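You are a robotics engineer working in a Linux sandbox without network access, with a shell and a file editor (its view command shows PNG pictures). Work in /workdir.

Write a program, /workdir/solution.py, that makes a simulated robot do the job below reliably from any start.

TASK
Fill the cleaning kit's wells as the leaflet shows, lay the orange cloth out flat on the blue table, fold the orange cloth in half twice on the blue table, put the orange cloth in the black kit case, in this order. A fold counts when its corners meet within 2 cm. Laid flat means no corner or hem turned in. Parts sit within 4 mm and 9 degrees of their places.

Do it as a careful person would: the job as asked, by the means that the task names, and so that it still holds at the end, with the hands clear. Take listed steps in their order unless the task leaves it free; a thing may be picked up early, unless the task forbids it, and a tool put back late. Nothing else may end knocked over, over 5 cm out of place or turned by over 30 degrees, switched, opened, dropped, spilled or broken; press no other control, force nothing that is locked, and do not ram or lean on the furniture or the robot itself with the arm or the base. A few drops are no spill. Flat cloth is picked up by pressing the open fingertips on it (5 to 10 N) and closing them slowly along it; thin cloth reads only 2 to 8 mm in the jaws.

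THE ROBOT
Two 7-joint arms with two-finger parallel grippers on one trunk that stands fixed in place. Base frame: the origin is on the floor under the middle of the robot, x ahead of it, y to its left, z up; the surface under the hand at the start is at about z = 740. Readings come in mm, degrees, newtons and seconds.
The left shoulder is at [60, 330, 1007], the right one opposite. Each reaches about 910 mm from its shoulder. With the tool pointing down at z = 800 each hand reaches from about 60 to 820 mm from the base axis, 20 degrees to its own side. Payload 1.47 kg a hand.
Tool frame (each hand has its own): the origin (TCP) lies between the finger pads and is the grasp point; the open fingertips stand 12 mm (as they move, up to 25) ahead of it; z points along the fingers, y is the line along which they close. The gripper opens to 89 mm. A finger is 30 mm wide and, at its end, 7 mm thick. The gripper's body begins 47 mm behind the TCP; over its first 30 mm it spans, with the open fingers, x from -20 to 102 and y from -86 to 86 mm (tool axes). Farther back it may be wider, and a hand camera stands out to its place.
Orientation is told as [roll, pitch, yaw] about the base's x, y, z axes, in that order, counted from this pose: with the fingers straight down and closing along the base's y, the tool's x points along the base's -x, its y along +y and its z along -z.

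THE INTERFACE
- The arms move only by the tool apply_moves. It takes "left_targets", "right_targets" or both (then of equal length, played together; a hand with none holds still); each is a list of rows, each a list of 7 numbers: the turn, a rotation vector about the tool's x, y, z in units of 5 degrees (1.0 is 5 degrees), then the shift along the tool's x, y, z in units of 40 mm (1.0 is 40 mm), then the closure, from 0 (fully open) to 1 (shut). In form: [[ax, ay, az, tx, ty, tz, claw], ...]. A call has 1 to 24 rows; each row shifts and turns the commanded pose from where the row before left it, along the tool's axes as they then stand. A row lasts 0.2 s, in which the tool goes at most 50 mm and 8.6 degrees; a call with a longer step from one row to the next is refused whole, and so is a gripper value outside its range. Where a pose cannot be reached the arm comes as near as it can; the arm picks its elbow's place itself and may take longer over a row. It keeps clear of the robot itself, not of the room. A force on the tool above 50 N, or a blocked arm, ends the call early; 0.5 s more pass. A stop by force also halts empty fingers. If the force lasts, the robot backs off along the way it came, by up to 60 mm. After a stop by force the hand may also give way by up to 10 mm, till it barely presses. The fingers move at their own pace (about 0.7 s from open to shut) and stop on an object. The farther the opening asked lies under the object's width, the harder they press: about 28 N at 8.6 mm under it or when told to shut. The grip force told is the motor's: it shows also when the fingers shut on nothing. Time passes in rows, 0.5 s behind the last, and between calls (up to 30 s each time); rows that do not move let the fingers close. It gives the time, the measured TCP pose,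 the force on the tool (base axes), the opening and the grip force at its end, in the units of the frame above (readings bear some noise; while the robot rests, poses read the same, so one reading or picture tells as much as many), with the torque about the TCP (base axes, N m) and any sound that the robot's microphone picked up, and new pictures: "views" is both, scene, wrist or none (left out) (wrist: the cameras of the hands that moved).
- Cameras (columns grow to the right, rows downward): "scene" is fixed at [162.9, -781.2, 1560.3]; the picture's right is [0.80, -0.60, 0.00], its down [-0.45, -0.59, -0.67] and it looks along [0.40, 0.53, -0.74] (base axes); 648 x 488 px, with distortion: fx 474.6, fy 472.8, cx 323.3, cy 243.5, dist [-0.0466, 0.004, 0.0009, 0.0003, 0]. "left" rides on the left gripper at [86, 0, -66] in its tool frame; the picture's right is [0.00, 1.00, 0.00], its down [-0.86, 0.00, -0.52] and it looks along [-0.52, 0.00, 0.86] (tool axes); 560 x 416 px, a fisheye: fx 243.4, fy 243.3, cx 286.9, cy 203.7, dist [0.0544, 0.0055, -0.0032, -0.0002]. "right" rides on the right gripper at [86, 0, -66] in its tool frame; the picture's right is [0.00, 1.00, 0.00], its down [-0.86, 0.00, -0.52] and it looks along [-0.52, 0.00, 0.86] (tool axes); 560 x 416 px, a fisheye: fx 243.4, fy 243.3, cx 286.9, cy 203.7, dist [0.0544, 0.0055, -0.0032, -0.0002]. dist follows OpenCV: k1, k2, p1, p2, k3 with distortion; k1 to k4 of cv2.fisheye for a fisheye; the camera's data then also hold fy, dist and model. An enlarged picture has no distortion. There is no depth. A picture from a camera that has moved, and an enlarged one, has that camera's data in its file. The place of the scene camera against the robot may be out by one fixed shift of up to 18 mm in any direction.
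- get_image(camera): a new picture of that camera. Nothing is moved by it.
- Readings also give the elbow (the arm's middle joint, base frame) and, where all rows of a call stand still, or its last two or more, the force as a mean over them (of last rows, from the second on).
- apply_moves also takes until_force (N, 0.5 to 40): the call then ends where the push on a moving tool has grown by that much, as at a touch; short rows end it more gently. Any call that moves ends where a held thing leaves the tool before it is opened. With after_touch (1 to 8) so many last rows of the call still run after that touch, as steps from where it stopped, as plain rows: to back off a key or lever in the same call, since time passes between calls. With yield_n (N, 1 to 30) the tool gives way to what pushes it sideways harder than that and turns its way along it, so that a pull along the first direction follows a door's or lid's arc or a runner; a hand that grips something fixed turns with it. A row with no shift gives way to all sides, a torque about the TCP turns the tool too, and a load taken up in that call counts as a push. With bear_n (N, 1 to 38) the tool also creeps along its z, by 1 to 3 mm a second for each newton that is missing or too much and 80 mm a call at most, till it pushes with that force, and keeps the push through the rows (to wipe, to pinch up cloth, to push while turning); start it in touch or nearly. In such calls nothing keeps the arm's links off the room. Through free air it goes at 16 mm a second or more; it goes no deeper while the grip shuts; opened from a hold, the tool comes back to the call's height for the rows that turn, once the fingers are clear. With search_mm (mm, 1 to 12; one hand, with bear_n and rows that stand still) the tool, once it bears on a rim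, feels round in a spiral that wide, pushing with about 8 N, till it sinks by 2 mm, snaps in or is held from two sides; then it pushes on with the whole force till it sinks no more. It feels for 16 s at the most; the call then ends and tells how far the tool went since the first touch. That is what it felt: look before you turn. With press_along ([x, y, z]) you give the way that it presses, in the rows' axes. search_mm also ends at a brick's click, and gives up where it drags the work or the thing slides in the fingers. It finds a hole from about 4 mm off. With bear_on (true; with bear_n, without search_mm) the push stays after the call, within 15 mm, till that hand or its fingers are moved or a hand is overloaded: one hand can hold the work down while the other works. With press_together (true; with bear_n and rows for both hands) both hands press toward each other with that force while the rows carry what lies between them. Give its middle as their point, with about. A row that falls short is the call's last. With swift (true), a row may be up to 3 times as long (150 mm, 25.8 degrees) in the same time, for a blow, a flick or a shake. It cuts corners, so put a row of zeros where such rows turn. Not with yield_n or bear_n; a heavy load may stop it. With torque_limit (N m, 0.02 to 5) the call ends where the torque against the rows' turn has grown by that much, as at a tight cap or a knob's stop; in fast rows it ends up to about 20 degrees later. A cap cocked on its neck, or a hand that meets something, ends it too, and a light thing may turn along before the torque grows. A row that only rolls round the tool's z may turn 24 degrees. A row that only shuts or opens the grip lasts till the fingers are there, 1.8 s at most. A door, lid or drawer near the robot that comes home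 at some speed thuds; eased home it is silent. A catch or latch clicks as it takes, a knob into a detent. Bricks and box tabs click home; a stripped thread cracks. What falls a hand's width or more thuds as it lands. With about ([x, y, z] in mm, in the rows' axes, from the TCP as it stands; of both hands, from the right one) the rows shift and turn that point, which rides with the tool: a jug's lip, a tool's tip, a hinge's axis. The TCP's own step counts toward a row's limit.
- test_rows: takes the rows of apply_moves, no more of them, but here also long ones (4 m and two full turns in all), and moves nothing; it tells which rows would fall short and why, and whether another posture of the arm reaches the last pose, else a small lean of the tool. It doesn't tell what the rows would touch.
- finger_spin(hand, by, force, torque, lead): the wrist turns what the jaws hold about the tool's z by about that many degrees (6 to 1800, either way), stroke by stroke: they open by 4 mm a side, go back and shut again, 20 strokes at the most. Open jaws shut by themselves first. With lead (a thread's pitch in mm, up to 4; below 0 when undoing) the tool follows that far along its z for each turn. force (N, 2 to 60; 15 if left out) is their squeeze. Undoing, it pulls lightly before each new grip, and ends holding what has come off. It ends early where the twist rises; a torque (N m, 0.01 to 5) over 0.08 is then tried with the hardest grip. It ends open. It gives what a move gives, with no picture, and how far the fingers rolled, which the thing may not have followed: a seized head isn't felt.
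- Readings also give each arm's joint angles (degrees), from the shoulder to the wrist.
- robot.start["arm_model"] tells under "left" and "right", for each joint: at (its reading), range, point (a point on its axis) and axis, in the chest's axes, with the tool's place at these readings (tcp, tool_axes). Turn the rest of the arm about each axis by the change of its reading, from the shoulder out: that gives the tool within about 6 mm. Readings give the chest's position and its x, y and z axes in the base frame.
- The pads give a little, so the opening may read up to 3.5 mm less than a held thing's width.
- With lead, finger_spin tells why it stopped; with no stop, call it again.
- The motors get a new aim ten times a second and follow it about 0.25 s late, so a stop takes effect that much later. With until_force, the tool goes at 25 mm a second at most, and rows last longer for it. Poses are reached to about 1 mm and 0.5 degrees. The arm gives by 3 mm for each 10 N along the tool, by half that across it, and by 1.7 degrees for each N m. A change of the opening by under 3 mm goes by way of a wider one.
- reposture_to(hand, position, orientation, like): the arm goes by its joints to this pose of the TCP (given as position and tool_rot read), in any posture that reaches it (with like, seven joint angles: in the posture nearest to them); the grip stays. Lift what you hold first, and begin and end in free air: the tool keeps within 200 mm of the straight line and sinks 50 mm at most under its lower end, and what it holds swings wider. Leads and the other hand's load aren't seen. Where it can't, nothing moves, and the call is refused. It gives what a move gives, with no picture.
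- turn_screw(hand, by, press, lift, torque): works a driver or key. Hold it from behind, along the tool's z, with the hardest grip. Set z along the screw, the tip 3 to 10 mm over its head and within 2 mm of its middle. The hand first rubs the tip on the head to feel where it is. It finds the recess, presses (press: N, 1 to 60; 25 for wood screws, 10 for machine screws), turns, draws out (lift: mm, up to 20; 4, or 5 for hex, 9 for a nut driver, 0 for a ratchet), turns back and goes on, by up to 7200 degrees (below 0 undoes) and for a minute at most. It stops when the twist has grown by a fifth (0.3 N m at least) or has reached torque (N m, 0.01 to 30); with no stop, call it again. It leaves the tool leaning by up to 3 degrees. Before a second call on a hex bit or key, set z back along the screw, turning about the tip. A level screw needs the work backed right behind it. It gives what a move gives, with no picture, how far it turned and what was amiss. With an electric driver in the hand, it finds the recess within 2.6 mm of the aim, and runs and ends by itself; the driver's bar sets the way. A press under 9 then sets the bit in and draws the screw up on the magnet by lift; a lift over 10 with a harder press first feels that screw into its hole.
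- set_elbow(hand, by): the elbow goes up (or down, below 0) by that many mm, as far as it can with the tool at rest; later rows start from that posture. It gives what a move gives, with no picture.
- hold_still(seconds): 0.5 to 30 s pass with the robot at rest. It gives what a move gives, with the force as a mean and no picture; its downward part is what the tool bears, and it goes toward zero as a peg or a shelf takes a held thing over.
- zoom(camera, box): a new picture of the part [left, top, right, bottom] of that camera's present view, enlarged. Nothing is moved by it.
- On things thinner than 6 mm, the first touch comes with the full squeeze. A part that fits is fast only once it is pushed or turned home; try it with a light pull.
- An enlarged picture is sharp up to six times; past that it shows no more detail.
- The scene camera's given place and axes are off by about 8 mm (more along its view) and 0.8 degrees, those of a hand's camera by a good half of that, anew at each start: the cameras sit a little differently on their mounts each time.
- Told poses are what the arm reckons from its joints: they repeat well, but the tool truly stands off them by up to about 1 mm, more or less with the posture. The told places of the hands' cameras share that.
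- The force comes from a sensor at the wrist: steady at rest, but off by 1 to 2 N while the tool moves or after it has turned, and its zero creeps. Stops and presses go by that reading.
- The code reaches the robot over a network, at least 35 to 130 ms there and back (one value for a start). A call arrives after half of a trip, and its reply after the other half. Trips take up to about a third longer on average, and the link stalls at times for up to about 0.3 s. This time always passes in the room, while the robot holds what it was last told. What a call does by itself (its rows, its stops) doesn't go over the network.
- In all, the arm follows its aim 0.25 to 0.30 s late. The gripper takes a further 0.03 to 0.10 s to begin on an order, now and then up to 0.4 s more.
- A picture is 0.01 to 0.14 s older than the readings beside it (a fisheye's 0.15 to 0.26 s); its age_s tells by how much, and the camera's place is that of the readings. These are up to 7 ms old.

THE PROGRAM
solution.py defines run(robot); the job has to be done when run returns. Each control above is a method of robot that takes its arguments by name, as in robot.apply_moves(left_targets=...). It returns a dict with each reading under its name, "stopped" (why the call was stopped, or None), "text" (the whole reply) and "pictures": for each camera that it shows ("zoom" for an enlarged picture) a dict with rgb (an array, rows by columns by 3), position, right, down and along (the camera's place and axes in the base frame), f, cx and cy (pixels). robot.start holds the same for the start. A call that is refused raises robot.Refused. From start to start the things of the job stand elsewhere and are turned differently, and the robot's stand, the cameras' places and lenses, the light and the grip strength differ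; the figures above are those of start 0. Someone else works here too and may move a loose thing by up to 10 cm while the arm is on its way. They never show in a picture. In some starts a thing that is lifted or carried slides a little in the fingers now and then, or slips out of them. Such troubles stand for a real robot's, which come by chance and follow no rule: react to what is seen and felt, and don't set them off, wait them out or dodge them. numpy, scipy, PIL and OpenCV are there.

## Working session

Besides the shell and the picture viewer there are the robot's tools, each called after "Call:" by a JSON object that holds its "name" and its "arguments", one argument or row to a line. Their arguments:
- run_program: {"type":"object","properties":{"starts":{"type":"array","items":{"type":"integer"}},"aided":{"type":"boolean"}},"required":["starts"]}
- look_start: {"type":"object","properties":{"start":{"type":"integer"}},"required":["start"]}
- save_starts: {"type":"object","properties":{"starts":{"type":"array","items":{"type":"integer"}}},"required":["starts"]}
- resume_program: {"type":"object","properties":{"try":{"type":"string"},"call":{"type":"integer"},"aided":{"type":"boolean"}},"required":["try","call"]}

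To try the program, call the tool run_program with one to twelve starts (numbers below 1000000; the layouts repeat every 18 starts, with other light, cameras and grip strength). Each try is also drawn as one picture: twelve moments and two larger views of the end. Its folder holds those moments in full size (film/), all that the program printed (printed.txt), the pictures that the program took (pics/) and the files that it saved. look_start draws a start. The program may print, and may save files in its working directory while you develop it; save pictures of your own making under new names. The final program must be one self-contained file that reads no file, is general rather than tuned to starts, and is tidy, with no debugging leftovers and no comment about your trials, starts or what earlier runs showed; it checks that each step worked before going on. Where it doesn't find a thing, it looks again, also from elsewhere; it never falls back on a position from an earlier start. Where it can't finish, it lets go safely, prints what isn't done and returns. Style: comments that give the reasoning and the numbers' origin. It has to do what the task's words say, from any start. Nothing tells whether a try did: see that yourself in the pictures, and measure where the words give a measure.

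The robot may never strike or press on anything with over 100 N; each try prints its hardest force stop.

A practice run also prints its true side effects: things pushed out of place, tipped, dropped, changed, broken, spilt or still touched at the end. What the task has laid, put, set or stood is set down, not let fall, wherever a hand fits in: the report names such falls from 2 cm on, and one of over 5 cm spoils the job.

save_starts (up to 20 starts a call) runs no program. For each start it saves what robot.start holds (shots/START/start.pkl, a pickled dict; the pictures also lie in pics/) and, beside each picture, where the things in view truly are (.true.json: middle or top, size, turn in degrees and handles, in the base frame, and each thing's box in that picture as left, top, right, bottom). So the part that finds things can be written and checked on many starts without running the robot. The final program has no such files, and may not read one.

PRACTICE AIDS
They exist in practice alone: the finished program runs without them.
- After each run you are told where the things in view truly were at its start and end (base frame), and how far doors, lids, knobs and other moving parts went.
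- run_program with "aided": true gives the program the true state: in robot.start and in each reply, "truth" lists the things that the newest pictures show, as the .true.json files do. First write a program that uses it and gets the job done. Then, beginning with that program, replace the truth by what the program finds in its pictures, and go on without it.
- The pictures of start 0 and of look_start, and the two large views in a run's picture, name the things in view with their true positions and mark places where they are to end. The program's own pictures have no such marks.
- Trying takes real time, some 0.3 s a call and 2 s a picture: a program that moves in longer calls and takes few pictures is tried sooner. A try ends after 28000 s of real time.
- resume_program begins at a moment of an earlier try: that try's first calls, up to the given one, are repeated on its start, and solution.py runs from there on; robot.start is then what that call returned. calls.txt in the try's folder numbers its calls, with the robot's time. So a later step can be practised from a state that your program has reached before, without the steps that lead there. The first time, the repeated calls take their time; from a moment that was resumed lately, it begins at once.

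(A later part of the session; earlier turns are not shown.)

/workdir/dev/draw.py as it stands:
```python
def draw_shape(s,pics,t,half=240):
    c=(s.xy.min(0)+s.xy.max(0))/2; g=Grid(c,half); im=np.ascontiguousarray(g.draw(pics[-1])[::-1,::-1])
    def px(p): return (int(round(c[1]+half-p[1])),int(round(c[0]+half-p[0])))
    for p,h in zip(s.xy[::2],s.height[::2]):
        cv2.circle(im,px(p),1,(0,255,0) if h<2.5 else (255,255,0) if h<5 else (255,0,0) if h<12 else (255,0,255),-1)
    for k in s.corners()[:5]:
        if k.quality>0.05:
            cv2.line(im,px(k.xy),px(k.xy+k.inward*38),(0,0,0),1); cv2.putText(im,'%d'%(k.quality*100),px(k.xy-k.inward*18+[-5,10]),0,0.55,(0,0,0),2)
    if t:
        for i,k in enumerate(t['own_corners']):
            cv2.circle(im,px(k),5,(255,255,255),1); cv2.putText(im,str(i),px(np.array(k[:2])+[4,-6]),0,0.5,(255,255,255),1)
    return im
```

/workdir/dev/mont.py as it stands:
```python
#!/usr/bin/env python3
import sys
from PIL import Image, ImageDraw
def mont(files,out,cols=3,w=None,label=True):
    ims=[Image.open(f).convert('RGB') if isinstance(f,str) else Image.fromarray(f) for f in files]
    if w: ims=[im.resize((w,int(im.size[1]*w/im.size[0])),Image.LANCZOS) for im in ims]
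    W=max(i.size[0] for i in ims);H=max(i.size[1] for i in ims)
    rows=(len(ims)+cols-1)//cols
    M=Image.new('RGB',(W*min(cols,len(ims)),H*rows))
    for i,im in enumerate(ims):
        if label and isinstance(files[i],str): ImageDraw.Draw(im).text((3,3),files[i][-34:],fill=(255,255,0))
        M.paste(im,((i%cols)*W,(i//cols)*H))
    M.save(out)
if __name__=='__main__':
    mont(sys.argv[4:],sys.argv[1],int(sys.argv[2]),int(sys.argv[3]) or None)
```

```bash
cd /workdir && cat src/p1_base.py
```

```text
"""Fill the cleaning kit, lay the orange cloth flat, fold it twice and put it in the case.

All seeing is done with the two wrist cameras, which are first calibrated on the grain of
the table. Lengths are in mm and angles in degrees, in the base frame.
"""
from collections import namedtuple
from contextlib import suppress
from itertools import combinations, permutations

import cv2
import numpy as np
from scipy.ndimage import gaussian_filter1d, map_coordinates
from scipy.optimize import least_squares
from scipy.spatial.transform import Rotation as Rot

HANDS = ('left', 'right')
OTHER = {'left': 'right', 'right': 'left'}
SIDEWAYS = {'left': 1.0, 'right': -1.0}
ABREAST = {'left': 270.0, 'right': 90.0}  # yaws that close along x, with the cameras facing apart
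TABLE_Z = 740.0
MAX_GAP = 89.0
UP = np.array([0.0, 0.0, 1.0])
DOWN = np.diag([-1.0, 1.0, -1.0])  # the tool's axes at roll = pitch = yaw = 0
SHOULDER = {'left': np.array([60.0, 330.0, 1007.0]), 'right': np.array([60.0, -330.0, 1007.0])}


class Setback(Exception):
    """A step did not go as planned; the caller looks again or gives up."""


# ---------------------------------------------------------------------------- geometry

def norm(v):
    return np.linalg.norm(v, axis=-1)


def unit(v):
    v = np.asarray(v, float)
    return v / np.maximum(norm(v), 1e-9)[..., None]


def heading(v):
    return float(np.degrees(np.arctan2(v[1], v[0])))


def direction(angle):
    return np.stack([np.cos(np.radians(angle)), np.sin(np.radians(angle))], -1)


def left_of(v):
    return np.stack([-v[..., 1], v[..., 0]], -1)


def cross(a, b):
    return np.sum(left_of(a) * b, -1)


def turned(v, angle):
    return np.asarray(v, float) @ direction(np.array([angle, angle + 90.0]))


def wrap(angle, period=360.0):
    return (angle + period / 2) % period - period / 2


def at(xy, z):
    """The point or points xy at the height z."""
    xy = np.asarray(xy, float)[..., :2]
    return np.concatenate([xy, np.full(xy.shape[:-1] + (1,), z)], -1)


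def square(centre, half, z=TABLE_Z):
    return at([np.add(centre[:2], (i, j)) for i in (-half, 0, half) for j in (-half, 0, half)], z)


def pose(point, yaw, lean=(0.0, 0.0)):
    """A tool pose [x, y, z, yaw, lean x, lean y].

    The yaw is not wrapped, so that it also tells how the last joint is wound. The fingers
    close along the heading yaw + 90 and point off the vertical toward the lean.
    """
    return np.array([*point[:3], yaw, *lean], float)


def lean_matrix(lean):
    return Rot.from_rotvec([lean[1], -lean[0], 0.0], degrees=True).as_matrix()


def tool_axes(q):
    return lean_matrix(q[4:]) @ Rot.from_euler('z', q[3], degrees=True).as_matrix() @ DOWN


def tip_length(gap):
    """How far the fingertips stand ahead of the TCP, as measured by touching the table."""
    return float(np.interp(gap, [0, 15, 30, 50, 70, 89], [24.6, 25.2, 25.2, 22.9, 18.8, 12.3]))


def mid_yaw(hand, point):
    """The yaw at which the last joint is in the middle of its range of 175 either way."""
    return 180.0 + heading(point[:2] - SHOULDER[hand][:2])


def closing_along(hand, xy, way):
    """Of the two yaws that close the jaws along that way, the one that winds the wrist less."""
    middle = mid_yaw(hand, xy)
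    return middle + wrap(heading(way) + 90 - middle, 180)


def stretch(hand, q):
    """Shoulder to wrist. By the arm model the wrist lies 247 behind the TCP and 76 aside."""
    z = tool_axes(q)[:, 2]
    v = q[:3] - 247.0 * z - SHOULDER[hand]
    return float(np.hypot(v @ z, norm(v - (v @ z) * z) - 76.0))


def within_reach(hand, q):
    """The pose, leant away from the shoulder till the arm is 25 short of its full 649."""
    q = np.array(q, float)
    for _ in range(45):
        if stretch(hand, q) > 624.0:
            q[4:] += unit(q[:2] - SHOULDER[hand][:2])
    return q


def by_tips(hand, xy, height, yaw, lean=(0.0, 0.0), gap=0.0):
    """The pose within reach that puts the point between the fingertips at that height over xy."""
    tips = at(xy, TABLE_Z + height)
    q = pose(tips, yaw, lean)
    for _ in range(2):
        q = within_reach(hand, q)
        q[:3] = tips - tool_axes(q)[:, 2] * tip_length(gap)
    return q


# -------------------------------------------------------------------------------- arms

class Arms:
    """Moves the hands through poses in the base frame and keeps the newest readings."""

    def __init__(self, robot):
        self.robot = robot
        self.state = dict(robot.hold_still(seconds=0.5))
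        self.opening = {hand: self.gap(hand) for hand in HANDS}

    def gap(self, hand):
        return self.state[hand + '_finger_gap']

    def force(self, hand):
        return np.array(self.state[hand + '_ft_force'], float)

    def tcp(self, hand):
        return np.array(self.state[hand + '_position'], float)

    def tips(self, hand):
        return self.tcp(hand) + self.axes(hand)[:, 2] * tip_length(self.gap(hand))

    def axes(self, hand):
        return Rot.from_euler('xyz', self.state[hand + '_tool_rot'], degrees=True).as_matrix() @ DOWN

    def pose(self, hand):
        point, axes = self.tcp(hand), self.axes(hand)
        lean = unit(axes[:2, 2]) * np.degrees(np.arccos(np.clip(-axes[2, 2], -1, 1)))
        yaw = heading((lean_matrix(lean).T @ axes @ DOWN)[:, 0])
        last_joint = self.state[hand + '_joint angles'][6]
        wound = mid_yaw(hand, point) + (last_joint if hand == 'left' else -last_joint)
        return pose(point, wound + wrap(yaw - wound), lean)

    def rows(self, paths, step, turn, gaps):
        """Rows of at most `step` mm and `turn` degrees that keep the hands in time."""
        dense = {hand: [self.pose(hand)] for hand in paths}
        for goals in zip(*(np.atleast_2d(path) for path in paths.values())):
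            ways = [within_reach(hand, goal) - dense[hand][-1] for hand, goal in zip(paths, goals)]
            count = max(max(norm(w[:3]) / step, (abs(w[3]) + norm(w[4:])) / turn) for w in ways)
            shares = np.linspace(0, 1, max(int(np.ceil(count)), 1) + 1)[1:]
            for hand, way in zip(paths, ways):
                dense[hand] += list(dense[hand][-1] + np.outer(shares, way))
        rows = {hand: [] for hand in paths}
        for hand, poses in dense.items():
            openings = np.linspace(self.opening[hand], gaps.get(hand, self.opening[hand]), len(poses))
            for a, b, gap in zip(poses, poses[1:], openings[1:]):
                back = tool_axes(a).T
                spin = Rot.from_matrix(back @ tool_axes(b)).as_rotvec(degrees=True)
                rows[hand].append([*spin / 5, *back @ (b[:3] - a[:3]) / 40, self.claw(gap)])
        return rows

    @staticmethod
    def claw(gap):
        return np.clip(1 - gap / MAX_GAP, 0, 1)

    def play(self, rows, **options):
        """Send the rows, 24 to a call. Gives the reason if they were cut short."""
        for first in range(0, len(next(iter(rows.values()))), 24):
            chunk = {hand: np.array(r[first:first + 24], float) for hand, r in rows.items()}
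            targets = {hand + '_targets': r.tolist() for hand, r in chunk.items()}
            self.state.update(self.robot.apply_moves(**targets, **options))
            self.opening.update({hand: (1 - r[-1, 6]) * MAX_GAP for hand, r in chunk.items()})
            if self.state['stopped']:
                break
        return self.state['stopped']

    def feel(self, paths, step=45.0, turn=8.0, gaps=None, **options):
        """A move that may well be stopped, as by a touch."""
        return self.play(self.rows(paths, step, turn, gaps or {}), **options)

    def move(self, paths, **options):
        """A move that has to arrive."""
        stopped = self.feel(paths, **options)
        if stopped:
            raise Setback(stopped)
        for hand, path in paths.items():
            if norm(self.tcp(hand) - np.atleast_2d(path)[-1, :3]) > 12:
                raise Setback(f'the {hand} hand fell short of its goal')

    def shifted(self, hand, xy=(0.0, 0.0), z=0.0):
        return self.pose(hand) + [xy[0], xy[1], z, 0, 0, 0]

    def grip(self, gaps, rows=1, **options):
        """Set the openings with the hands at rest."""
        ramps = {hand: np.linspace(self.opening[hand], gap, rows + 1)[1:] for hand, gap in gaps.items()}
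        still = {hand: [[0] * 6 + [self.claw(g)] for g in ramp] for hand, ramp in ramps.items()}
        return self.play(still, **options)

    def bear(self, hands, force):
        """Creep out of free air till the fingers press with that force.

        Gives what to ask for to keep it up: the sensor's zero creeps by up to 3 N.
        """
        def pushes():
            return np.array([-self.axes(hand)[:, 2] @ self.force(hand) for hand in hands])

        free = pushes()
        asked = float(max(force + free.max(), 1))
        for _ in range(4):
            self.grip({hand: self.opening[hand] for hand in hands}, rows=8, bear_n=asked)
            if min(pushes() - free) > 0.7 * force:
                break
        return asked

    def travel(self, goals, height=TABLE_Z + 135, **options):
        """Up, across and down. At 135 the fingertips pass 20 over the tallest part."""
        paths = {}
        for hand, goal in goals.items():
            paths[hand] = np.array([self.pose(hand), goal, goal])
            paths[hand][:2, 2] = np.maximum(paths[hand][:2, 2], height)
        self.move(paths, **options)

    def set_down(self, hand):
        """Lower whatever the hand still holds till it bears, and let go."""
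        if self.opening[hand] < 1 < self.gap(hand):
            self.feel({hand: self.shifted(hand, z=TABLE_Z + 40 - self.tcp(hand)[2])}, step=5, until_force=5)
            self.grip({hand: self.gap(hand) + 30})

    def park(self, hand):
        """Take the hand out of the other one's way and view."""
        goal = pose([400, SIDEWAYS[hand] * 480 + 100, 1020], ABREAST[hand])
        if norm(self.tcp(hand) - goal[:3]) > 20:
            try:
                self.travel({hand: goal})
            except Setback:
                self.reposture(hand, goal)
            self.straighten(hand)

    def straighten(self, hand):
        """Over many moves the upper arm rolls, till the elbow hangs down to the table; undo that."""
        if abs(self.state[hand + '_joint angles'][2]) > 30:
            with suppress(self.robot.Refused):
                self.reposture(hand, self.pose(hand))

    def reposture(self, hand, q, like=None):
        """Go to a pose by the joints; by default in the plain elbow-up posture, which reaches the whole table."""
        sign, middle = -SIDEWAYS[hand], mid_yaw(hand, q)
        like = like or [sign * (middle - 180), -10, 0, 120, 0, 70, sign * float(middle - q[3])]
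        angles = Rot.from_matrix(tool_axes(q) @ DOWN).as_euler('xyz', degrees=True)
        self.state.update(self.robot.reposture_to(
            hand=hand, position=q[:3].tolist(), orientation=angles.tolist(), like=like))
```

```bash
cd /workdir && cat dev/t9.py; cat dev/ik.py; cat dev/S; cat dev/T; cat dev/W; cat dev/shim.py; cat dev/watch.py
```

```text
from ik import *
def tr(h,qs,th0=None):
    sign=-1 if h=='left' else 1; m=mid_yaw(h,qs[0])
    th,_=ik(h,qs[0],th0 or [sign*(m-180),-10,0,120,0,70,sign*(m-qs[0][3])],200); q0=qs[0]; out=[]
    for q in qs:
        worst=0
        for s in np.linspace(0,1,9)[1:]: th,e=ik(h,q0+(q-q0)*s,th); worst=max(worst,e)
        q0=q; out.append('%d:%d(%d,%d,%d)%s'%(stretch(h,q),th[3],th[4],th[5],th[6],'!%d'%worst if worst>1 else ''))
    return h[0]+' '+' '.join(out)
for edge,y in((230,260),(380,185)):
    print(edge,tr('left',[by_tips('left',(edge+x,y+10),z,270,(l,0)) for x,z,l in ((170, 410, 0), (-12, 410, -15), (-12, 280, -15), (250, 110, 0), (400, 30, 0))]))
for edge,y,tray in((230,260,(390,-104)),(230,260,(390,-204)),(230,260,(409,-245)),(280,235,(440,-254)),(380,185,(540,-204))):
    def ab(h,o,*st): s=SIDEWAYS[h]; return [by_tips(h,np.add(o,(x,s*(48+out))),z,180+s*(r+.7*k*(s<0)),(-b,-s*(48-k*(s<0)))) for x,out,z,r,b,k in st]
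    for h in HANDS:
        qs=ab(h,(edge-17,y+74),(0,0,2,0,0,0),(30, 0, 60, 45, 0, 0), (100, 0, 125, 90, 0, 0), (145, 0, 165, 90, 10, 0))+ab(h,np.add(tray,(0,200)),(-30, 0, 205, 90, 18,0))+ab(h,tray, (-122, 0, 205, 90, 22,0),(-122, 0, 158, 90, 22, 0), (-60, 0, 130, 105, 20, 3), (-5, 0, 85, 130, 15, 10),(74, 0, 35, 150, 12, 22),(84, 34, 140, 150, 12, 32))
        print(edge,tray,tr(h,qs,[45,-15,5,150,90,25,-35] if h=='right' else None))
import sys,pickle; sys.path.insert(0,'/workdir/dev')
from sol import *
S=pickle.load(open('/workdir/shots/0/start.pkl','rb')); AM=S['arm_model']; CH=np.array([0,0,1006.9])
def joints(h): return [{k:AM[h][k][i] for k in('at','range','point','axis')} for i in range(7)]
def fk(h,th,chain=False):
    R=np.eye(3); t=np.zeros(3); pts=[];axs=[]
    for j,a in zip(joints(h),th):
        p=np.array(j['point']); ax=np.array(j['axis']); pts.append(R@p+t+CH); axs.append(R@ax)
        r=Rot.from_rotvec(unit(ax)*(a-j['at']),degrees=True).as_matrix(); t=t+R@(p-r@p); R=R@r
    out=R@np.array(AM[h]['tcp'])+t+CH, R@np.array(AM[h]['tool_axes']).T
    return out+(np.array(pts),np.array(axs)) if chain else out
def ik(h,q,th,n=30):
    th=np.array(th,float); lo,hi=np.array([j['range'] for j in joints(h)]).T; G=tool_axes(q)
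    for _ in range(n):
        p,R,pts,axs=fk(h,th,True); e=np.r_[q[:3]-p,200*Rot.from_matrix(G@R.T).as_rotvec()]
        if norm(e)<0.3: break
        J=np.vstack([np.cross(axs,p-pts).T,200*axs.T]); W=np.ones(7)
        for _ in range(2):
            d=W*(J.T@np.linalg.solve((J*W)@J.T+25*np.eye(6),e)); W=np.where(((th<=lo+.01)&(d<0))|((th>=hi-.01)&(d>0)),1e-6,W)
        th=np.clip(th+np.clip(np.degrees(d),-8,8),lo,hi)
    return th,norm(e)
def trace(h,qs,show=True):
    sign=-1 if h=='left' else 1; q0=pose([500,SIDEWAYS[h]*150+150,900],180); m=mid_yaw(h,q0)
    th,_=ik(h,q0,[sign*(m-180),-10,0,120,0,70,sign*(m-180)],200); out=[]
    for q in qs:
        worst=0
        for s in np.linspace(0,1,13)[1:]: th,e=ik(h,q0+(q-q0)*s,th); worst=max(worst,e)
        q0=q; out.append(worst)
        if show: print(' ',h[0],np.round(q).astype(int).tolist(),np.round(th).astype(int).tolist(),'err %.0f'%worst,'stretch %.0f'%stretch(h,q))
    return out
if __name__=='__main__':
    print([j['range'] for j in joints('left')],[j['range'] for j in joints('right')])
    print(np.round(fk('left',S['left_joint angles'])[1],2))
    for x0,py in((230,260),(230,320),(280,230),(380,130)):
        print(x0,py)
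        for h,side in SIDEWAYS.items():
            trace(h,[by_tips(h,(x0+x,py+side*127),z,180-side*r,(0,-side*l)) for x,z,r,l in((-18,0,180,45),(122,100,90,65),(262,15,0,45))])
#!/usr/bin/env python3
# summary of a batch: steps and true corner state after each
import sys,glob,re,numpy as np,itertools as it
for d in sorted(glob.glob(f'/workdir/runs/{sys.argv[1]}*'),key=lambda d:(d.split('/')[-1][:3],int(d.split('start')[-1]))):
    out=[]; step='heap'; clock=0; skip=fresh=0
    for l in open(d+'/log.txt'):
        w=l.split()
        if not w: continue
        if w[0].isdigit() and re.match(r'[\d.]+$',w[1]): clock=w[1]
        if w[:2]==['STEP','slide'] and fresh: skip=step[:4] in('once','agai','stow')
        elif w[0]=='SHAPE' and skip: skip=0
        elif w[0]=='STEP': fresh=1; step=w[1].replace('lay_by_','').replace('fold_','')+'@'+w[2]
        elif w[0] in('PRINT','REFUSED','VARIANT','NOTE'): out.append('<'+l.strip()[len(w[0])+1:][:110].split('; the comm')[0].replace('stopped in row ','r').replace('the held thing left the tool','SLIP').replace('putting the cloth in the case: ','').replace('laying the cloth flat: ','').replace('the cloth is not in the fingers','miss')+'>')
        elif w[0] in('CRASH','WATCH'): out.append('!!'+(l.split('Setback:')[-1].strip() if 'Setback:' in l else 'LIMIT' if 'Error: LIMIT' in l else l.strip()[-300:]))
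        elif w[0]=='SHAPE':
            m=re.search(r'sides (.*) lack (.*) K (.*)',l); sides,lack,K=[eval(x) for x in m.groups()]
            j=lambda v:','.join('%d'%round(x) for x in v)
            t=f'{step}:'; fresh=0
            K=np.reshape(K,(4,3)).astype(float) if K else None
            if step[:4] in('once','agai','stow','tidy'):
                t+=f' s{j(sides)}'
                if K is not None:
                    D=np.linalg.norm(K[:,None]-K,axis=2)
                    if step[:4]=='once':
                        p=min((((0,1),(3,2)),((0,3),(1,2))),key=lambda p:D[p[0]]+D[p[1]]); t+=''.join(f' {a}-{b}({j(K[a]-K[b])})' for a,b in p)
                    else:
                        b=K[:,2].argmin(); t+=''.join(f' {i}({j(K[i]-K[b])})' for i in np.argsort(K[:,2],kind='stable')[1:])+f' MAX {D.max():.0f}'
            elif step!='heap':
                t+=f' {float(w[2]):.2f}'
                if float(w[2])>.88: t+=f' l{j(lack)}'+(f' z{j(K[:,2]-740)}' if K is not None else '')
            if step!='heap': out.append(t)
    print(d.split('/')[-1].replace('_start','/'),f'{float(clock):.0f}s',' | '.join(out))
#!/bin/bash
# T run first last [width]: log lines of calls first..last, compact
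awk -v a=$2 -v b=$3 '$1~/^[0-9]+$/{n=$1} n>=a&&n<=b' /workdir/runs/${1/\//_start}/log.txt | grep -v "views\|shot\|^EDGE\|^STEP\|^CRASH" | sed -E "${KEEP:-s/\|(solv|swab|reel|black)[^|]*//g};"' s/, /,/g; '"${J:-s/ J\[[^]]*\]//g}"'; s/corners.*sides//; s/\{.bear_n[^}]*\}/BEAR/; s/\|orange//; s/ +/ /g; s/^([0-9]+) [0-9.]+ ([a-z_]+>)*([a-z_]+)/\1 \3/; s/out of reach,approached as far as the arm can: row [0-9]+//g; s/ F\[-?[01],-?[01],-?[01]\]//g' | cut -c1-${4:-260}
#!/usr/bin/env python3
# corner offsets through a step (stow, fold_again): W glob step
import sys,glob,re,numpy as np
for d in sorted(sum([glob.glob('/workdir/runs/'+g.replace('/','_start')) for g in sys.argv[2:]],[])):
    on=0;out=[]
    for l in open(d+'/log.txt'):
        w=l.split()
        if l.startswith('STEP') and w[1]!='slide': on=w[1]==sys.argv[1]; order=None
        m=re.search(r'\|orange \((\[.*?\])',l)
        if on and m and re.search('take|carry|withdraw|lay',w[2]) and 'travel' not in w[2] and 'grip' not in w[2]:
            K=np.reshape(eval(m.group(1)),(4,3)); j=lambda v:','.join(map(str,v))
            out.append(w[2].split('>')[-1][0]+f'[{j(K[2]-[0,0,740])}]'+' '.join(j(K[i]-K[2]) for i in (3,0,1)))
    if out: print(d[14:].replace('_start','/'),' | '.join(out))


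# ---- development shim (not part of the final file)
import os as _os, pickle as _pickle, sys as _sys, time as _time, traceback as _tb, builtins as _bi
_LOG=None; _N=[0]; _TRUTH={}; _CALL=[0]
def _log(*a):
    global _LOG
    _LOG=_LOG or open('log.txt','a'); _bi.print(*a,file=_LOG,flush=True)
def print(*a): _log('PRINT',*a)
def _f(v,n=0): return np.round(np.asarray(v,float),n).tolist() if n else [int(round(x)) for x in np.ravel(v)]
def _keep(name,obj):
    _os.makedirs('my',exist_ok=True); _pickle.dump(obj,open(f'my/{_CALL[0]:03d}_{name}.pkl','wb'))
def _snap(name,rgb):
    _os.makedirs('my',exist_ok=True); cv2.imwrite(f'my/{_CALL[0]:03d}_{name}.jpg',np.ascontiguousarray(rgb[...,::-1]))
class _Spy:
    def __init__(s,r): s._r=r; s.start=r.start; s.Refused=r.Refused
    def __getattr__(s,name):
        fn=getattr(s._r,name)
        def call(**k):
            who='>'.join([f.name for f in _tb.extract_stack()[:-1] if f.filename.endswith('solution.py') and f.name not in('run','play','feel','move','call','wrapped','<module>','<lambda>','<listcomp>')][-3:])
            if _CALL[0]>int(open('/workdir/dev/limit').read()): raise RuntimeError('LIMIT')
            try: r=fn(**k)
            except Exception as e: _log('REFUSED',who,name,e); raise
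            _CALL[0]+=1
            t=''
            for x in r.get('truth',[]):
                if 'centre' not in x: continue
                v=(_f(x['own_corners']),x.get('lies_open')) if 'own_corners' in x else (_f(x['centre']),x.get('yaw'),x.get('tilt'))
                old=_TRUTH.get(x['name']); _TRUTH[x['name']]=dict(x,v=v,call=_CALL[0])
                if old and old['v']!=v: t+=f" |{x['name'][:6]} {v}"
            if 'left_position' in r:
                hs=[h for h in HANDS if h+'_targets' in k or k.get('hand')==h]
                o={a:b for a,b in k.items() if a in('until_force','bear_n','search_mm')}
                ex=[l.replace('the force on the tool changed by as much as was asked','touch').split('; the comm')[0][:260] for l in r['text'].split('\n') if l and not l.startswith(('left_','right_','left joints','right joints','chest','clock','truth'))]
                _log(_CALL[0],r['clock'],who,o or '',*[f"{h[0]}{_f(r[h+'_position'])}{_f(r[h+'_tool_rot'])} g{r[h+'_finger_gap']} F{_f(r[h+'_ft_force'])}"+(str(r[h+'_torque']) if 'insert' in who else '')+f" J{_f(r[h+'_joint angles']+[r[h+'_elbow'][2]])}" for h in hs],ex or '',t)
            elif t: _log(_CALL[0],who,t)
            return r
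        return call
def _watch(owner,name,after):
    fn=owner[name] if isinstance(owner,dict) else getattr(owner,name)
    def wrapped(*a,**k):
        r=fn(*a,**k)
        try: after(r,*a,**k)
        except Exception: _log('WATCH',_tb.format_exc())
        return r
    if isinstance(owner,dict): owner[name]=wrapped
    else: setattr(owner,name,wrapped)
_run=run
def run(robot):
    exec(open('/workdir/dev/watch.py').read(),globals())
    try: _run(_Spy(robot))
    except Exception: _log("CRASH",_tb.format_exc()[-700:].replace("\n"," ¦ "))
    _log('END')
def _w(r,s):
    _log('SURVEY case',_f(s.case.xy,1),round(s.case.yaw,1),{p.name[:4]:_f(m) for p,m in s.marks.items()},[int(s.seated(p)) for p in PARTS])
_watch(Kit,'survey',_w)
def _w(r,s,part,xy):
    if not r: return
    t=_TRUTH.get(part.name); _log('TOP',part.name,_f(r[0],1),round(r[1],1),t and (_f(r[0]-t['centre'][:2],1),round(wrap(r[1]-t['yaw'],180),1)))
_watch(Kit,'top',_w); _watch(Kit,'flank',_w)
def _w(r,s): _log('CAL',{h:(_f(s.mount[h],2),_f(s.gain[h],2)) for h in HANDS}); _keep('cal',(s.mount,s.gain))
_watch(Eyes,'calibrate',_w)
_sys.path.insert(0,'/workdir/dev')
exec(open('/workdir/dev/draw.py').read(),globals())
def _w(r,s,pics,grid):
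    t=_TRUTH.get('orange cloth'); _keep('shape',(pics,grid.xy[len(grid.xy)//2,len(grid.xy)//2].copy(),len(grid.xy)//2,t))
    _snap('shape',draw_shape(s,pics,t))
    K=np.array(t['own_corners'])[:,:2] if t else np.zeros((4,2)); q=s.quad()
    _log('SHAPE area %.3f'%(s.area/SIDE**2),t and t['lies_open'],'corners',[(_f(c.xy),round(c.quality,2).item(),int(norm(K-c.xy).argmin()),int(norm(K-c.xy).min())) for c in s.corners()[:5]],'sides',_f(norm(q-np.roll(q,1,0))),'lack',_f([-s.depth(c) for c in q]),'K',t and _f(t['own_corners']))
_watch(Shape,'__init__',_w)
def _w(r,s,*a): _log('PLACE',s.place,s.edge); _keep('ctx',(s.eyes.mount,s.eyes.gain,s.table.free,tuple(s.case)))
_watch(Cloth,'__init__',_w)

_watch(globals(),'near_edge',lambda r,p,g,e:_log('EDGE %.1f'%r))
def _pre(name):
    fn=getattr(Cloth,name)
    def wrapped(*a,**k): _log('STEP',name if name!='fold' else 'fold_once' if a[1].area>6e4 else 'fold_again',_CALL[0]); return fn(*a,**k)
    setattr(Cloth,name,wrapped)
for _n in ('lay_by_one','lay_by_hem','smooth','lay_by_edge','fold','slide','stow','fetch','draw_back'):
    if hasattr(Cloth,_n): _pre(_n)
_watch(Cloth,'take',lambda r,*a:r or _log('NOTE retake'))
```

```bash
cd /workdir && dev/S 043_start3; dev/S 043_start5; ls runs/043_start3/my | tail -30; ls runs/043_start5/my | tail -20
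```

```text
043/3 848s one@96: 0.62 | slide@112: 0.63 | hem@124: 0.83 | hem@148: 1.02 l1,3,1,1 z1,1,2,1 | once@172: s303,150,302,149 0-3(12,3,0) 1-2(4,3,9) | again@211: s157,148,153,148 0(13,4,5) 1(3,-3,6) 3(11,10,7) MAX 16 | <retake> | stow@248: s159,143,149,152 0(13,6,3) 1(1,-2,6) 3(7,8,6) MAX 15 | slide@287: 0.26 | <retake> | slide@287: 0.25 | slide@312: 0.25 | <the cloth could not be taken at the table's edge> | slide@312: 0.25 | draw_back@332: 0.25 | one@343: 0.47 | slide@359: 0.47 | <retake> | <the hem is not in the fingers> | hem@370: 0.48 | draw_back@402: 0.48 | !!LIMIT
043/5 929s one@98: 0.29 | one@114: 0.34 | one@131: 0.41 | one@147: 0.55 | slide@164: 0.60 | hem@176: 1.00 l3,11,6,-2 z3,14,1,1 | smooth@200: 1.00 l3,9,6,-2 z3,16,1,1 | once@212: s300,149,301,148 0-1(3,1,-2) 3-2(5,0,-2) | again@241: s150,147,152,151 2(14,7,0) 1(-1,3,1) 3(12,3,7) MAX 16 | <retake> | stow@280: s152,145,150,153 2(14,6,0) 1(-1,2,1) 3(10,3,7) MAX 16 | slide@308: 0.26 | <r10 (right hand): SLIP> | slide@308: 0.18 | one@343: 0.30 | one@359: 0.48 | slide@377: 0.49 | hem@390: 0.99 l2,5,5,24 z3,1,8,3 | !!LIMIT
211_shape.jpg
211_shape.pkl
222_shape.jpg
222_shape.pkl
241_shape.jpg
241_shape.pkl
260_shape.jpg
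260_shape.pkl
271_shape.jpg
271_shape.pkl
287_shape.jpg
287_shape.pkl
298_shape.jpg
298_shape.pkl
312_shape.jpg
312_shape.pkl
323_shape.jpg
323_shape.pkl
332_shape.jpg
332_shape.pkl
343_shape.jpg
343_shape.pkl
359_shape.jpg
359_shape.pkl
370_shape.jpg
370_shape.pkl
402_shape.jpg
402_shape.pkl
413_shape.jpg
413_shape.pkl
252_shape.jpg
252_shape.pkl
272_shape.jpg
272_shape.pkl
292_shape.jpg
292_shape.pkl
308_shape.jpg
308_shape.pkl
319_shape.jpg
319_shape.pkl
343_shape.jpg
343_shape.pkl
359_shape.jpg
359_shape.pkl
377_shape.jpg
377_shape.pkl
390_shape.jpg
390_shape.pkl
416_shape.jpg
416_shape.pkl
```

```bash
cd /workdir && python3 dev/mont.py pics/a.png 3 420 runs/043_start3/my/{241,271,287,298}_shape.jpg runs/043_start5/my/{292,308}_shape.jpg; dev/T 043/3 271 312 230; echo; dev/T 043/5 292 332 230
```

```text
272 reposture r[344,73,949][-45,0,180] g88.7 
273 travel l[305,383,825][45,0,180] g56.0 r[305,203,825][-45,0,-180] g55.7 
274 take l[314,339,766][45,0,180] g56.0 r[313,247,767][-45,0,-180] g55.7 ([467,215,746,456,208,747,453,211,741,459,218,748],0.25)
275 take l[314,357,761][45,0,-180] g2.9 F[0,-4,6] r[313,227,759][-45,0,180] g11.6 F[0,2,0] ([466,218,744,454,210,747,453,212,741,460,220,747],0.25)
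276 grip l[314,357,761][45,0,-180] g2.9 F[0,-4,6] r[313,227,759][-45,0,180] g11.6 F[0,3,0] 
277 take l[314,357,761][45,0,-180] g2.9 F[0,-3,7] r[313,227,758][-45,0,180] g11.6 F[0,2,0] 
278 take l[314,357,761][45,0,-180] g2.9 F[0,-2,5] r[314,228,758][-45,0,180] g11.6 
279 take l[313,339,764][45,0,-180] g55.7 r[313,247,766][-45,0,-180] g55.7 ([466,218,744,454,210,747,453,212,741,460,220,747],0.26)
280 take l[305,383,836][45,0,180] g55.7 r[305,202,835][-45,0,180] g55.7 
NOTE retake
281 travel r[400,-381,1020][0,0,90] g55.7 
SHAPE area 0.255 0.26 [159,143,149,152] lack [4,4,4,9] K [466,218,744,454,210,747,453,212,741,460,220,747]
288 travel l[381,285,792][0,0,175] g88.3 
289 press l[380,283,765][0,0,175] g88.3 
290 grip BEAR l[380,283,756][0,0,175] g89.1 F[-1,0,5] ([466,218,744,454,210,747,453,212,741,461,220,747],0.26)
291 slide BEAR l[388,272,756][0,0,169] g89.1 F[0,1,5] ([467,200,744,454,193,747,453,196,741,461,203,747],0.26)
292 slide l[386,272,814][0,0,168] g88.3 ([467,200,744,454,193,747,452,196,741,461,203,747],0.26)
SHAPE area 0.256 0.26 [158,147,147,151] lack [3,4,2,9] K [467,200,744,454,193,747,452,196,741,461,203,747]
299 reposture r[345,58,949][-45,0,180] g55.7 
300 travel l[306,364,826][45,0,180] g56.0 r[304,187,826][-45,0,-180] g55.7 
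301 take l[314,320,765][45,0,180] g56.0 r[313,232,766][-45,0,-180] g55.7 ([472,199,744,459,192,747,458,194,741,465,202,747],0.25)
302 take l[314,340,761][45,0,-180] g2.9 F[0,-3,7] r[313,211,760][-45,0,180] g0.0 ([469,205,745,456,198,747,455,200,741,462,208,747],0.24)
303 grip l[314,340,761][45,0,-180] g2.9 F[0,-2,7] r[313,211,760][-45,0,180] g0.0 ([469,205,745,456,198,747,455,200,741,462,209,747],0.24)
304 take l[312,320,763][45,0,-180] g55.7 r[313,233,766][-45,0,-180] g55.7 ([469,206,745,457,198,747,456,201,741,463,209,747],0.26)
305 take l[305,364,836][45,0,-180] g55.7 r[306,187,836][-45,0,-180] g55.7 
NOTE retake
306 travel r[401,-380,1018][0,0,90] g55.7 
SHAPE area 0.252 0.26 [158,143,149,148] lack [3,1,3,9] K [469,206,745,457,198,747,456,201,741,463,209,747]

293 reposture r[345,67,950][-45,0,-180] g88.7 
294 travel l[305,379,826][45,0,-180] g55.9 F[-1,-2,-2] r[304,197,825][-45,0,180] g55.9 
295 take l[313,333,766][45,0,-180] g56.4 F[-1,-1,-2] r[313,242,767][-45,0,-180] g55.9 ([446,213,741,446,215,742,460,219,741,457,215,748],0.26)
296 take l[312,352,760][46,0,180] g4.8 F[-1,-9,3] r[312,225,760][-45,0,-180] g12.1 F[0,7,0] ([445,212,741,444,214,742,459,219,741,455,215,748],0.25)
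297 grip l[312,352,760][46,0,180] g4.8 F[0,-9,3] r[312,225,760][-45,0,-180] g12.1 F[0,7,0] 
298 take l[313,351,760][46,0,180] g4.8 F[-2,-5,4] r[312,226,759][-45,0,-180] g12.1 F[0,3,1] ([445,212,741,444,214,742,458,218,741,455,215,748],0.25)
299 take l[313,350,760][46,0,180] g4.4 F[-2,-2,4] r[313,227,759][-45,0,-180] g12.1 F[0,1,2] ([444,212,741,444,214,742,458,218,741,453,215,748],0.25)
300 take l[313,333,764][45,0,180] g56.4 F[-1,-1,-2] r[313,242,765][-45,0,180] g55.9 ([445,212,741,444,214,742,459,218,741,454,215,748],0.26)
301 take l[305,378,836][45,0,-180] g56.4 F[-1,-1,-2] r[305,197,836][-45,0,180] g55.9 ([445,212,741,444,214,742,459,218,741,455,215,748],0.26)
NOTE retake
302 travel r[400,-380,1022][0,0,90] g55.9 
SHAPE area 0.253 0.26 [152,145,150,153] lack [3,4,2,7] K [445,212,741,444,214,742,459,218,741,455,215,748]
309 travel l[379,285,793][0,0,173] g88.7 F[-1,-2,-2] 
310 press l[380,285,764][0,0,173] g88.7 F[-1,-1,-2] 
311 grip BEAR l[381,284,756][0,0,172] g89.2 F[-2,0,3] ([445,212,741,445,214,742,459,218,741,455,215,748],0.26)
312 slide BEAR l[388,281,756][0,0,171] g89.2 F[-2,0,4] ([451,208,741,451,210,742,465,214,741,461,211,748],0.26)
313 slide l[388,280,814][0,0,171] g88.7 F[-1,-1,-2] ([451,208,741,451,210,742,466,214,741,461,212,748],0.27)
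SHAPE area 0.258 0.27 [152,152,150,154] lack [2,6,3,9] K [451,208,741,451,210,742,466,214,741,461,212,748]
320 reposture r[345,63,950][-45,0,-180] g55.9 
321 travel l[306,373,826][45,0,-180] g56.4 F[-1,-1,-2] r[305,194,826][-45,0,-180] g55.9 
322 take l[312,327,766][45,0,-180] g56.4 F[-1,-1,-2] r[313,238,766][-45,0,180] g55.9 ([436,209,741,437,212,742,451,215,741,421,207,749],0.22)
323 take l[314,346,761][46,0,180] g4.1 F[-2,-9,1] r[313,220,762][-46,0,-180] g7.1 F[1,7,2] ([437,210,741,440,213,742,455,218,741,423,213,749],0.23)
324 grip l[314,346,761][46,0,180] g4.1 F[-1,-9,2] r[313,220,762][-46,0,-180] g7.1 F[1,7,2] 
325 take l[314,344,761][45,0,180] g4.1 F[-2,-3,2] r[313,222,761][-46,0,-180] g7.1 F[0,3,3] 
326 take l[314,344,761][45,0,-180] g4.1 F[-3,-2,3] r[314,222,761][-46,0,-180] g6.8 F[0,2,3] ([437,210,741,440,213,742,455,218,741,423,213,749],0.22)
327 carry l[374,344,842][26,-42,-127] g3.6 F[-1,0,-2] r[375,220,841][-26,-42,126] g0.0 F[2,0,1] ['stopped in row 10 (right hand): the held thing left the tool'] ([434,246,741,437,250,741,453,260,741,423,253,749],0.14)
PRINT putting the cloth in the case: stopped in row 10 (right hand): the held thing left the tool; the commanded pose is now the measured one
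328 grip r[372,220,839][-26,-42,126] g55.3 ([434,246,741,437,250,741,453,260,741,423,253,749],0.15)
329 back_out r[373,169,886][-26,-42,126] g55.3 
330 travel r[400,-380,1020][0,0,90] g55.3 
331 drop l[518,210,1161][26,-42,-127] g3.6 F[-1,-1,-3] ([514,185,971,512,186,971,501,200,966,569,270,1001],0.12)
332 drop {'until_force': 8} l[517,212,805][26,-42,-127] g3.6 ([517,186,743,513,185,741,502,202,741,557,277,741],0.19)
```

View /workdir/pics/a.png

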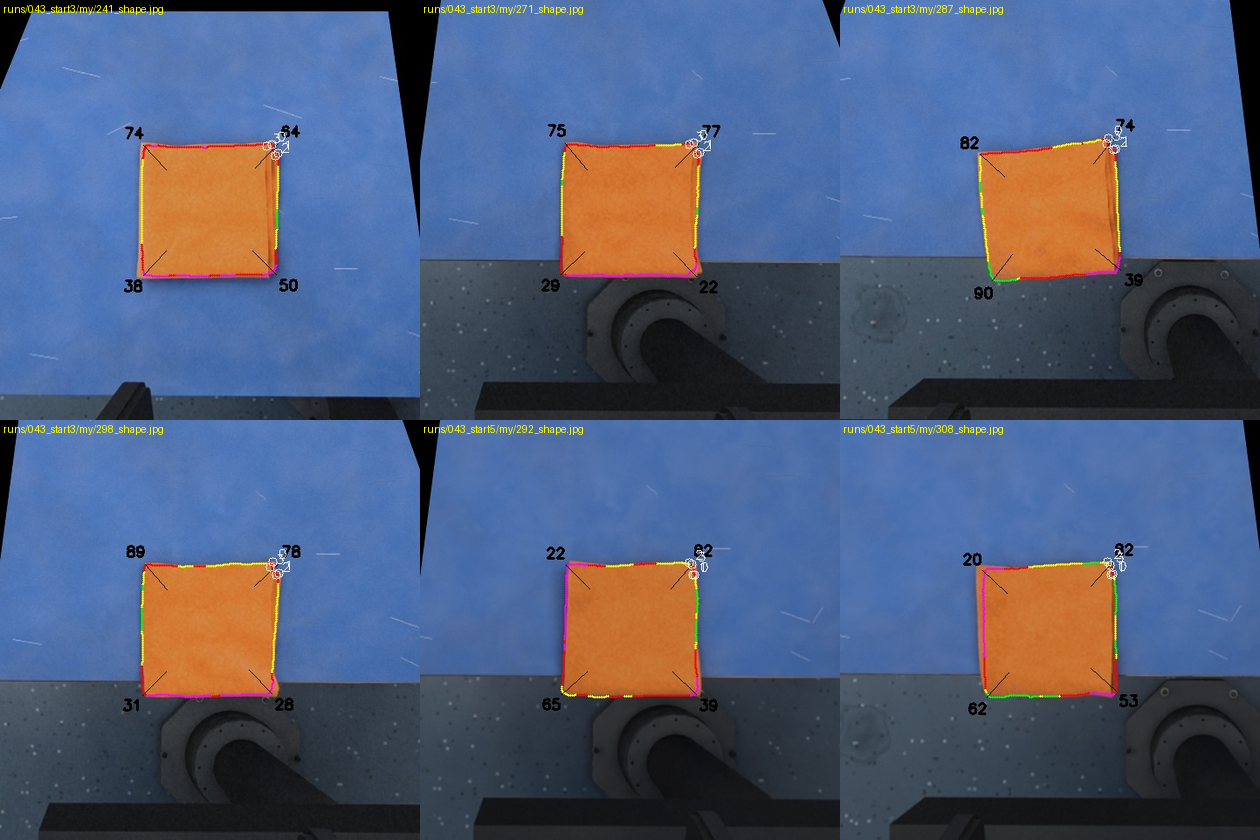

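```bash
cd /workdir && ls dev; cat dev/B; cat dev/x.py | head -70; cat dev/ed.py
```

```text
B
C
F
G
L
O
S
T
W
__pycache__
_e.py
base.py
calib.py
cam.py
counter
dbg.py
draw.py
e1.py
e2.py
e3.py
e4.py
e5.py
e6.py
ed.py
exp.py
ik.py
limit
mont.py
mounts022.pkl
queue
shim.py
sol.py
t1.py
t2.py
t3.py
t4.py
t5.py
t6.py
t7.py
t8.py
t9.py
tip.py
watch.py
x.py
#!/bin/bash
cd /workdir; cat dev/x.py $1 > dev/_e.py; ./build.sh dev/_e.py; date

def true_corners(arms=None):
    t=_TRUTH['orange cloth']; K=np.array(t['own_corners'],float); m=K.mean(0)
    return K
def side_pic(arms,eyes,hand,xy,yaw,name,half=110,dist=230,h=130):
    # oblique close-up: camera stands toward -direction(yaw) ... looks along direction(yaw)
    q=eyes.over(hand,np.asarray(xy[:2])-dist*direction(yaw),h+60,yaw,tilt=-15)
    arms.travel({hand:q},gaps={hand:89})
    _snap(name,eyes.shot(hand,square(xy,half))['rgb'])
def scene_pic(robot,xy,name,half=170,z=TABLE_Z):
    p=robot.get_image(camera='scene')['pictures']['scene'] if 'SC' not in globals() else SC
    globals()['SC']=p
    px=project(dict(p,model=None),np.vstack([square(xy,half),square(xy,half*0.5,z)]))
    box=[int(v) for v in (*np.clip(px.min(0),0,[600,440]),*np.clip(px.max(0),20,[648,488]))]
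    _snap(name,robot.zoom(camera='scene',box=box)['pictures']['zoom']['rgb'])
def ridge(arms,grips,gap):
    goals={h:pose(at(xy,TABLE_Z+12+tip_length(gap)),yaw) for h,(xy,yaw) in grips.items()}
    arms.travel({h:q+[0,0,20,0,0,0] for h,q in goals.items()},gaps=dict.fromkeys(grips,gap))
    arms.move(goals,step=10)
    arms.grip(dict.fromkeys(grips,gap),rows=8,bear_n=6)
    arms.grip(dict.fromkeys(grips,0),rows=12,bear_n=7)
    arms.grip(dict.fromkeys(grips,0))
def restore(robot,name):
    import glob
    arms=Arms(robot); eyes=Eyes(arms)
    eyes.mount,eyes.gain,free,case=_pickle.load(open(glob.glob(f'/workdir/runs/{name}/my/*ctx.pkl')[0],'rb'))
    table=Table([]); table.free=free
    return arms,eyes,Cloth(arms,eyes,table,Case(*case),np.array([500.,100.]))
def old_shape(name,call):
    pics,c,half,t=_pickle.load(open(f'/workdir/runs/{name}/my/{call:03d}_shape.pkl','rb')); return Shape(pics,Grid(c,half))
def variant():
    import fcntl
    with open('/workdir/dev/queue','r+') as f:
        fcntl.flock(f,fcntl.LOCK_EX); L=f.read().strip().split('\n'); f.seek(0); f.truncate(); f.write('\n'.join(L[1:]))
    _log('VARIANT',L[0]); return eval('dict('+L[0]+')')
P1,P2,P3,P4,P5=['/workdir/src/'+x for x in('p1_base.py','p2_eyes.py','p3_kit.py','p4_cloth.py','p5_run.py')]
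import re
def sub(f,a,b,n=1):
    s=open(f).read(); assert s.count(a)>=1,(f,a); open(f,'w').write(s.replace(a,b) if n==0 else s.replace(a,b,n))
def fn(f,name,new):
    "replace the def of that name"
    s=open(f).read(); m=re.search(r'^( *)def '+name+r'\(',s,re.M); assert m,name
    ind=len(m.group(1)); e=re.compile(r'\n\n+(?= {0,%d}\S)|\n*\Z'%ind).search(s,m.end())
    open(f,'w').write(s[:m.start()]+new.strip('\n')+s[e.start():] if new else s[:m.start()]+s[e.end():])
```

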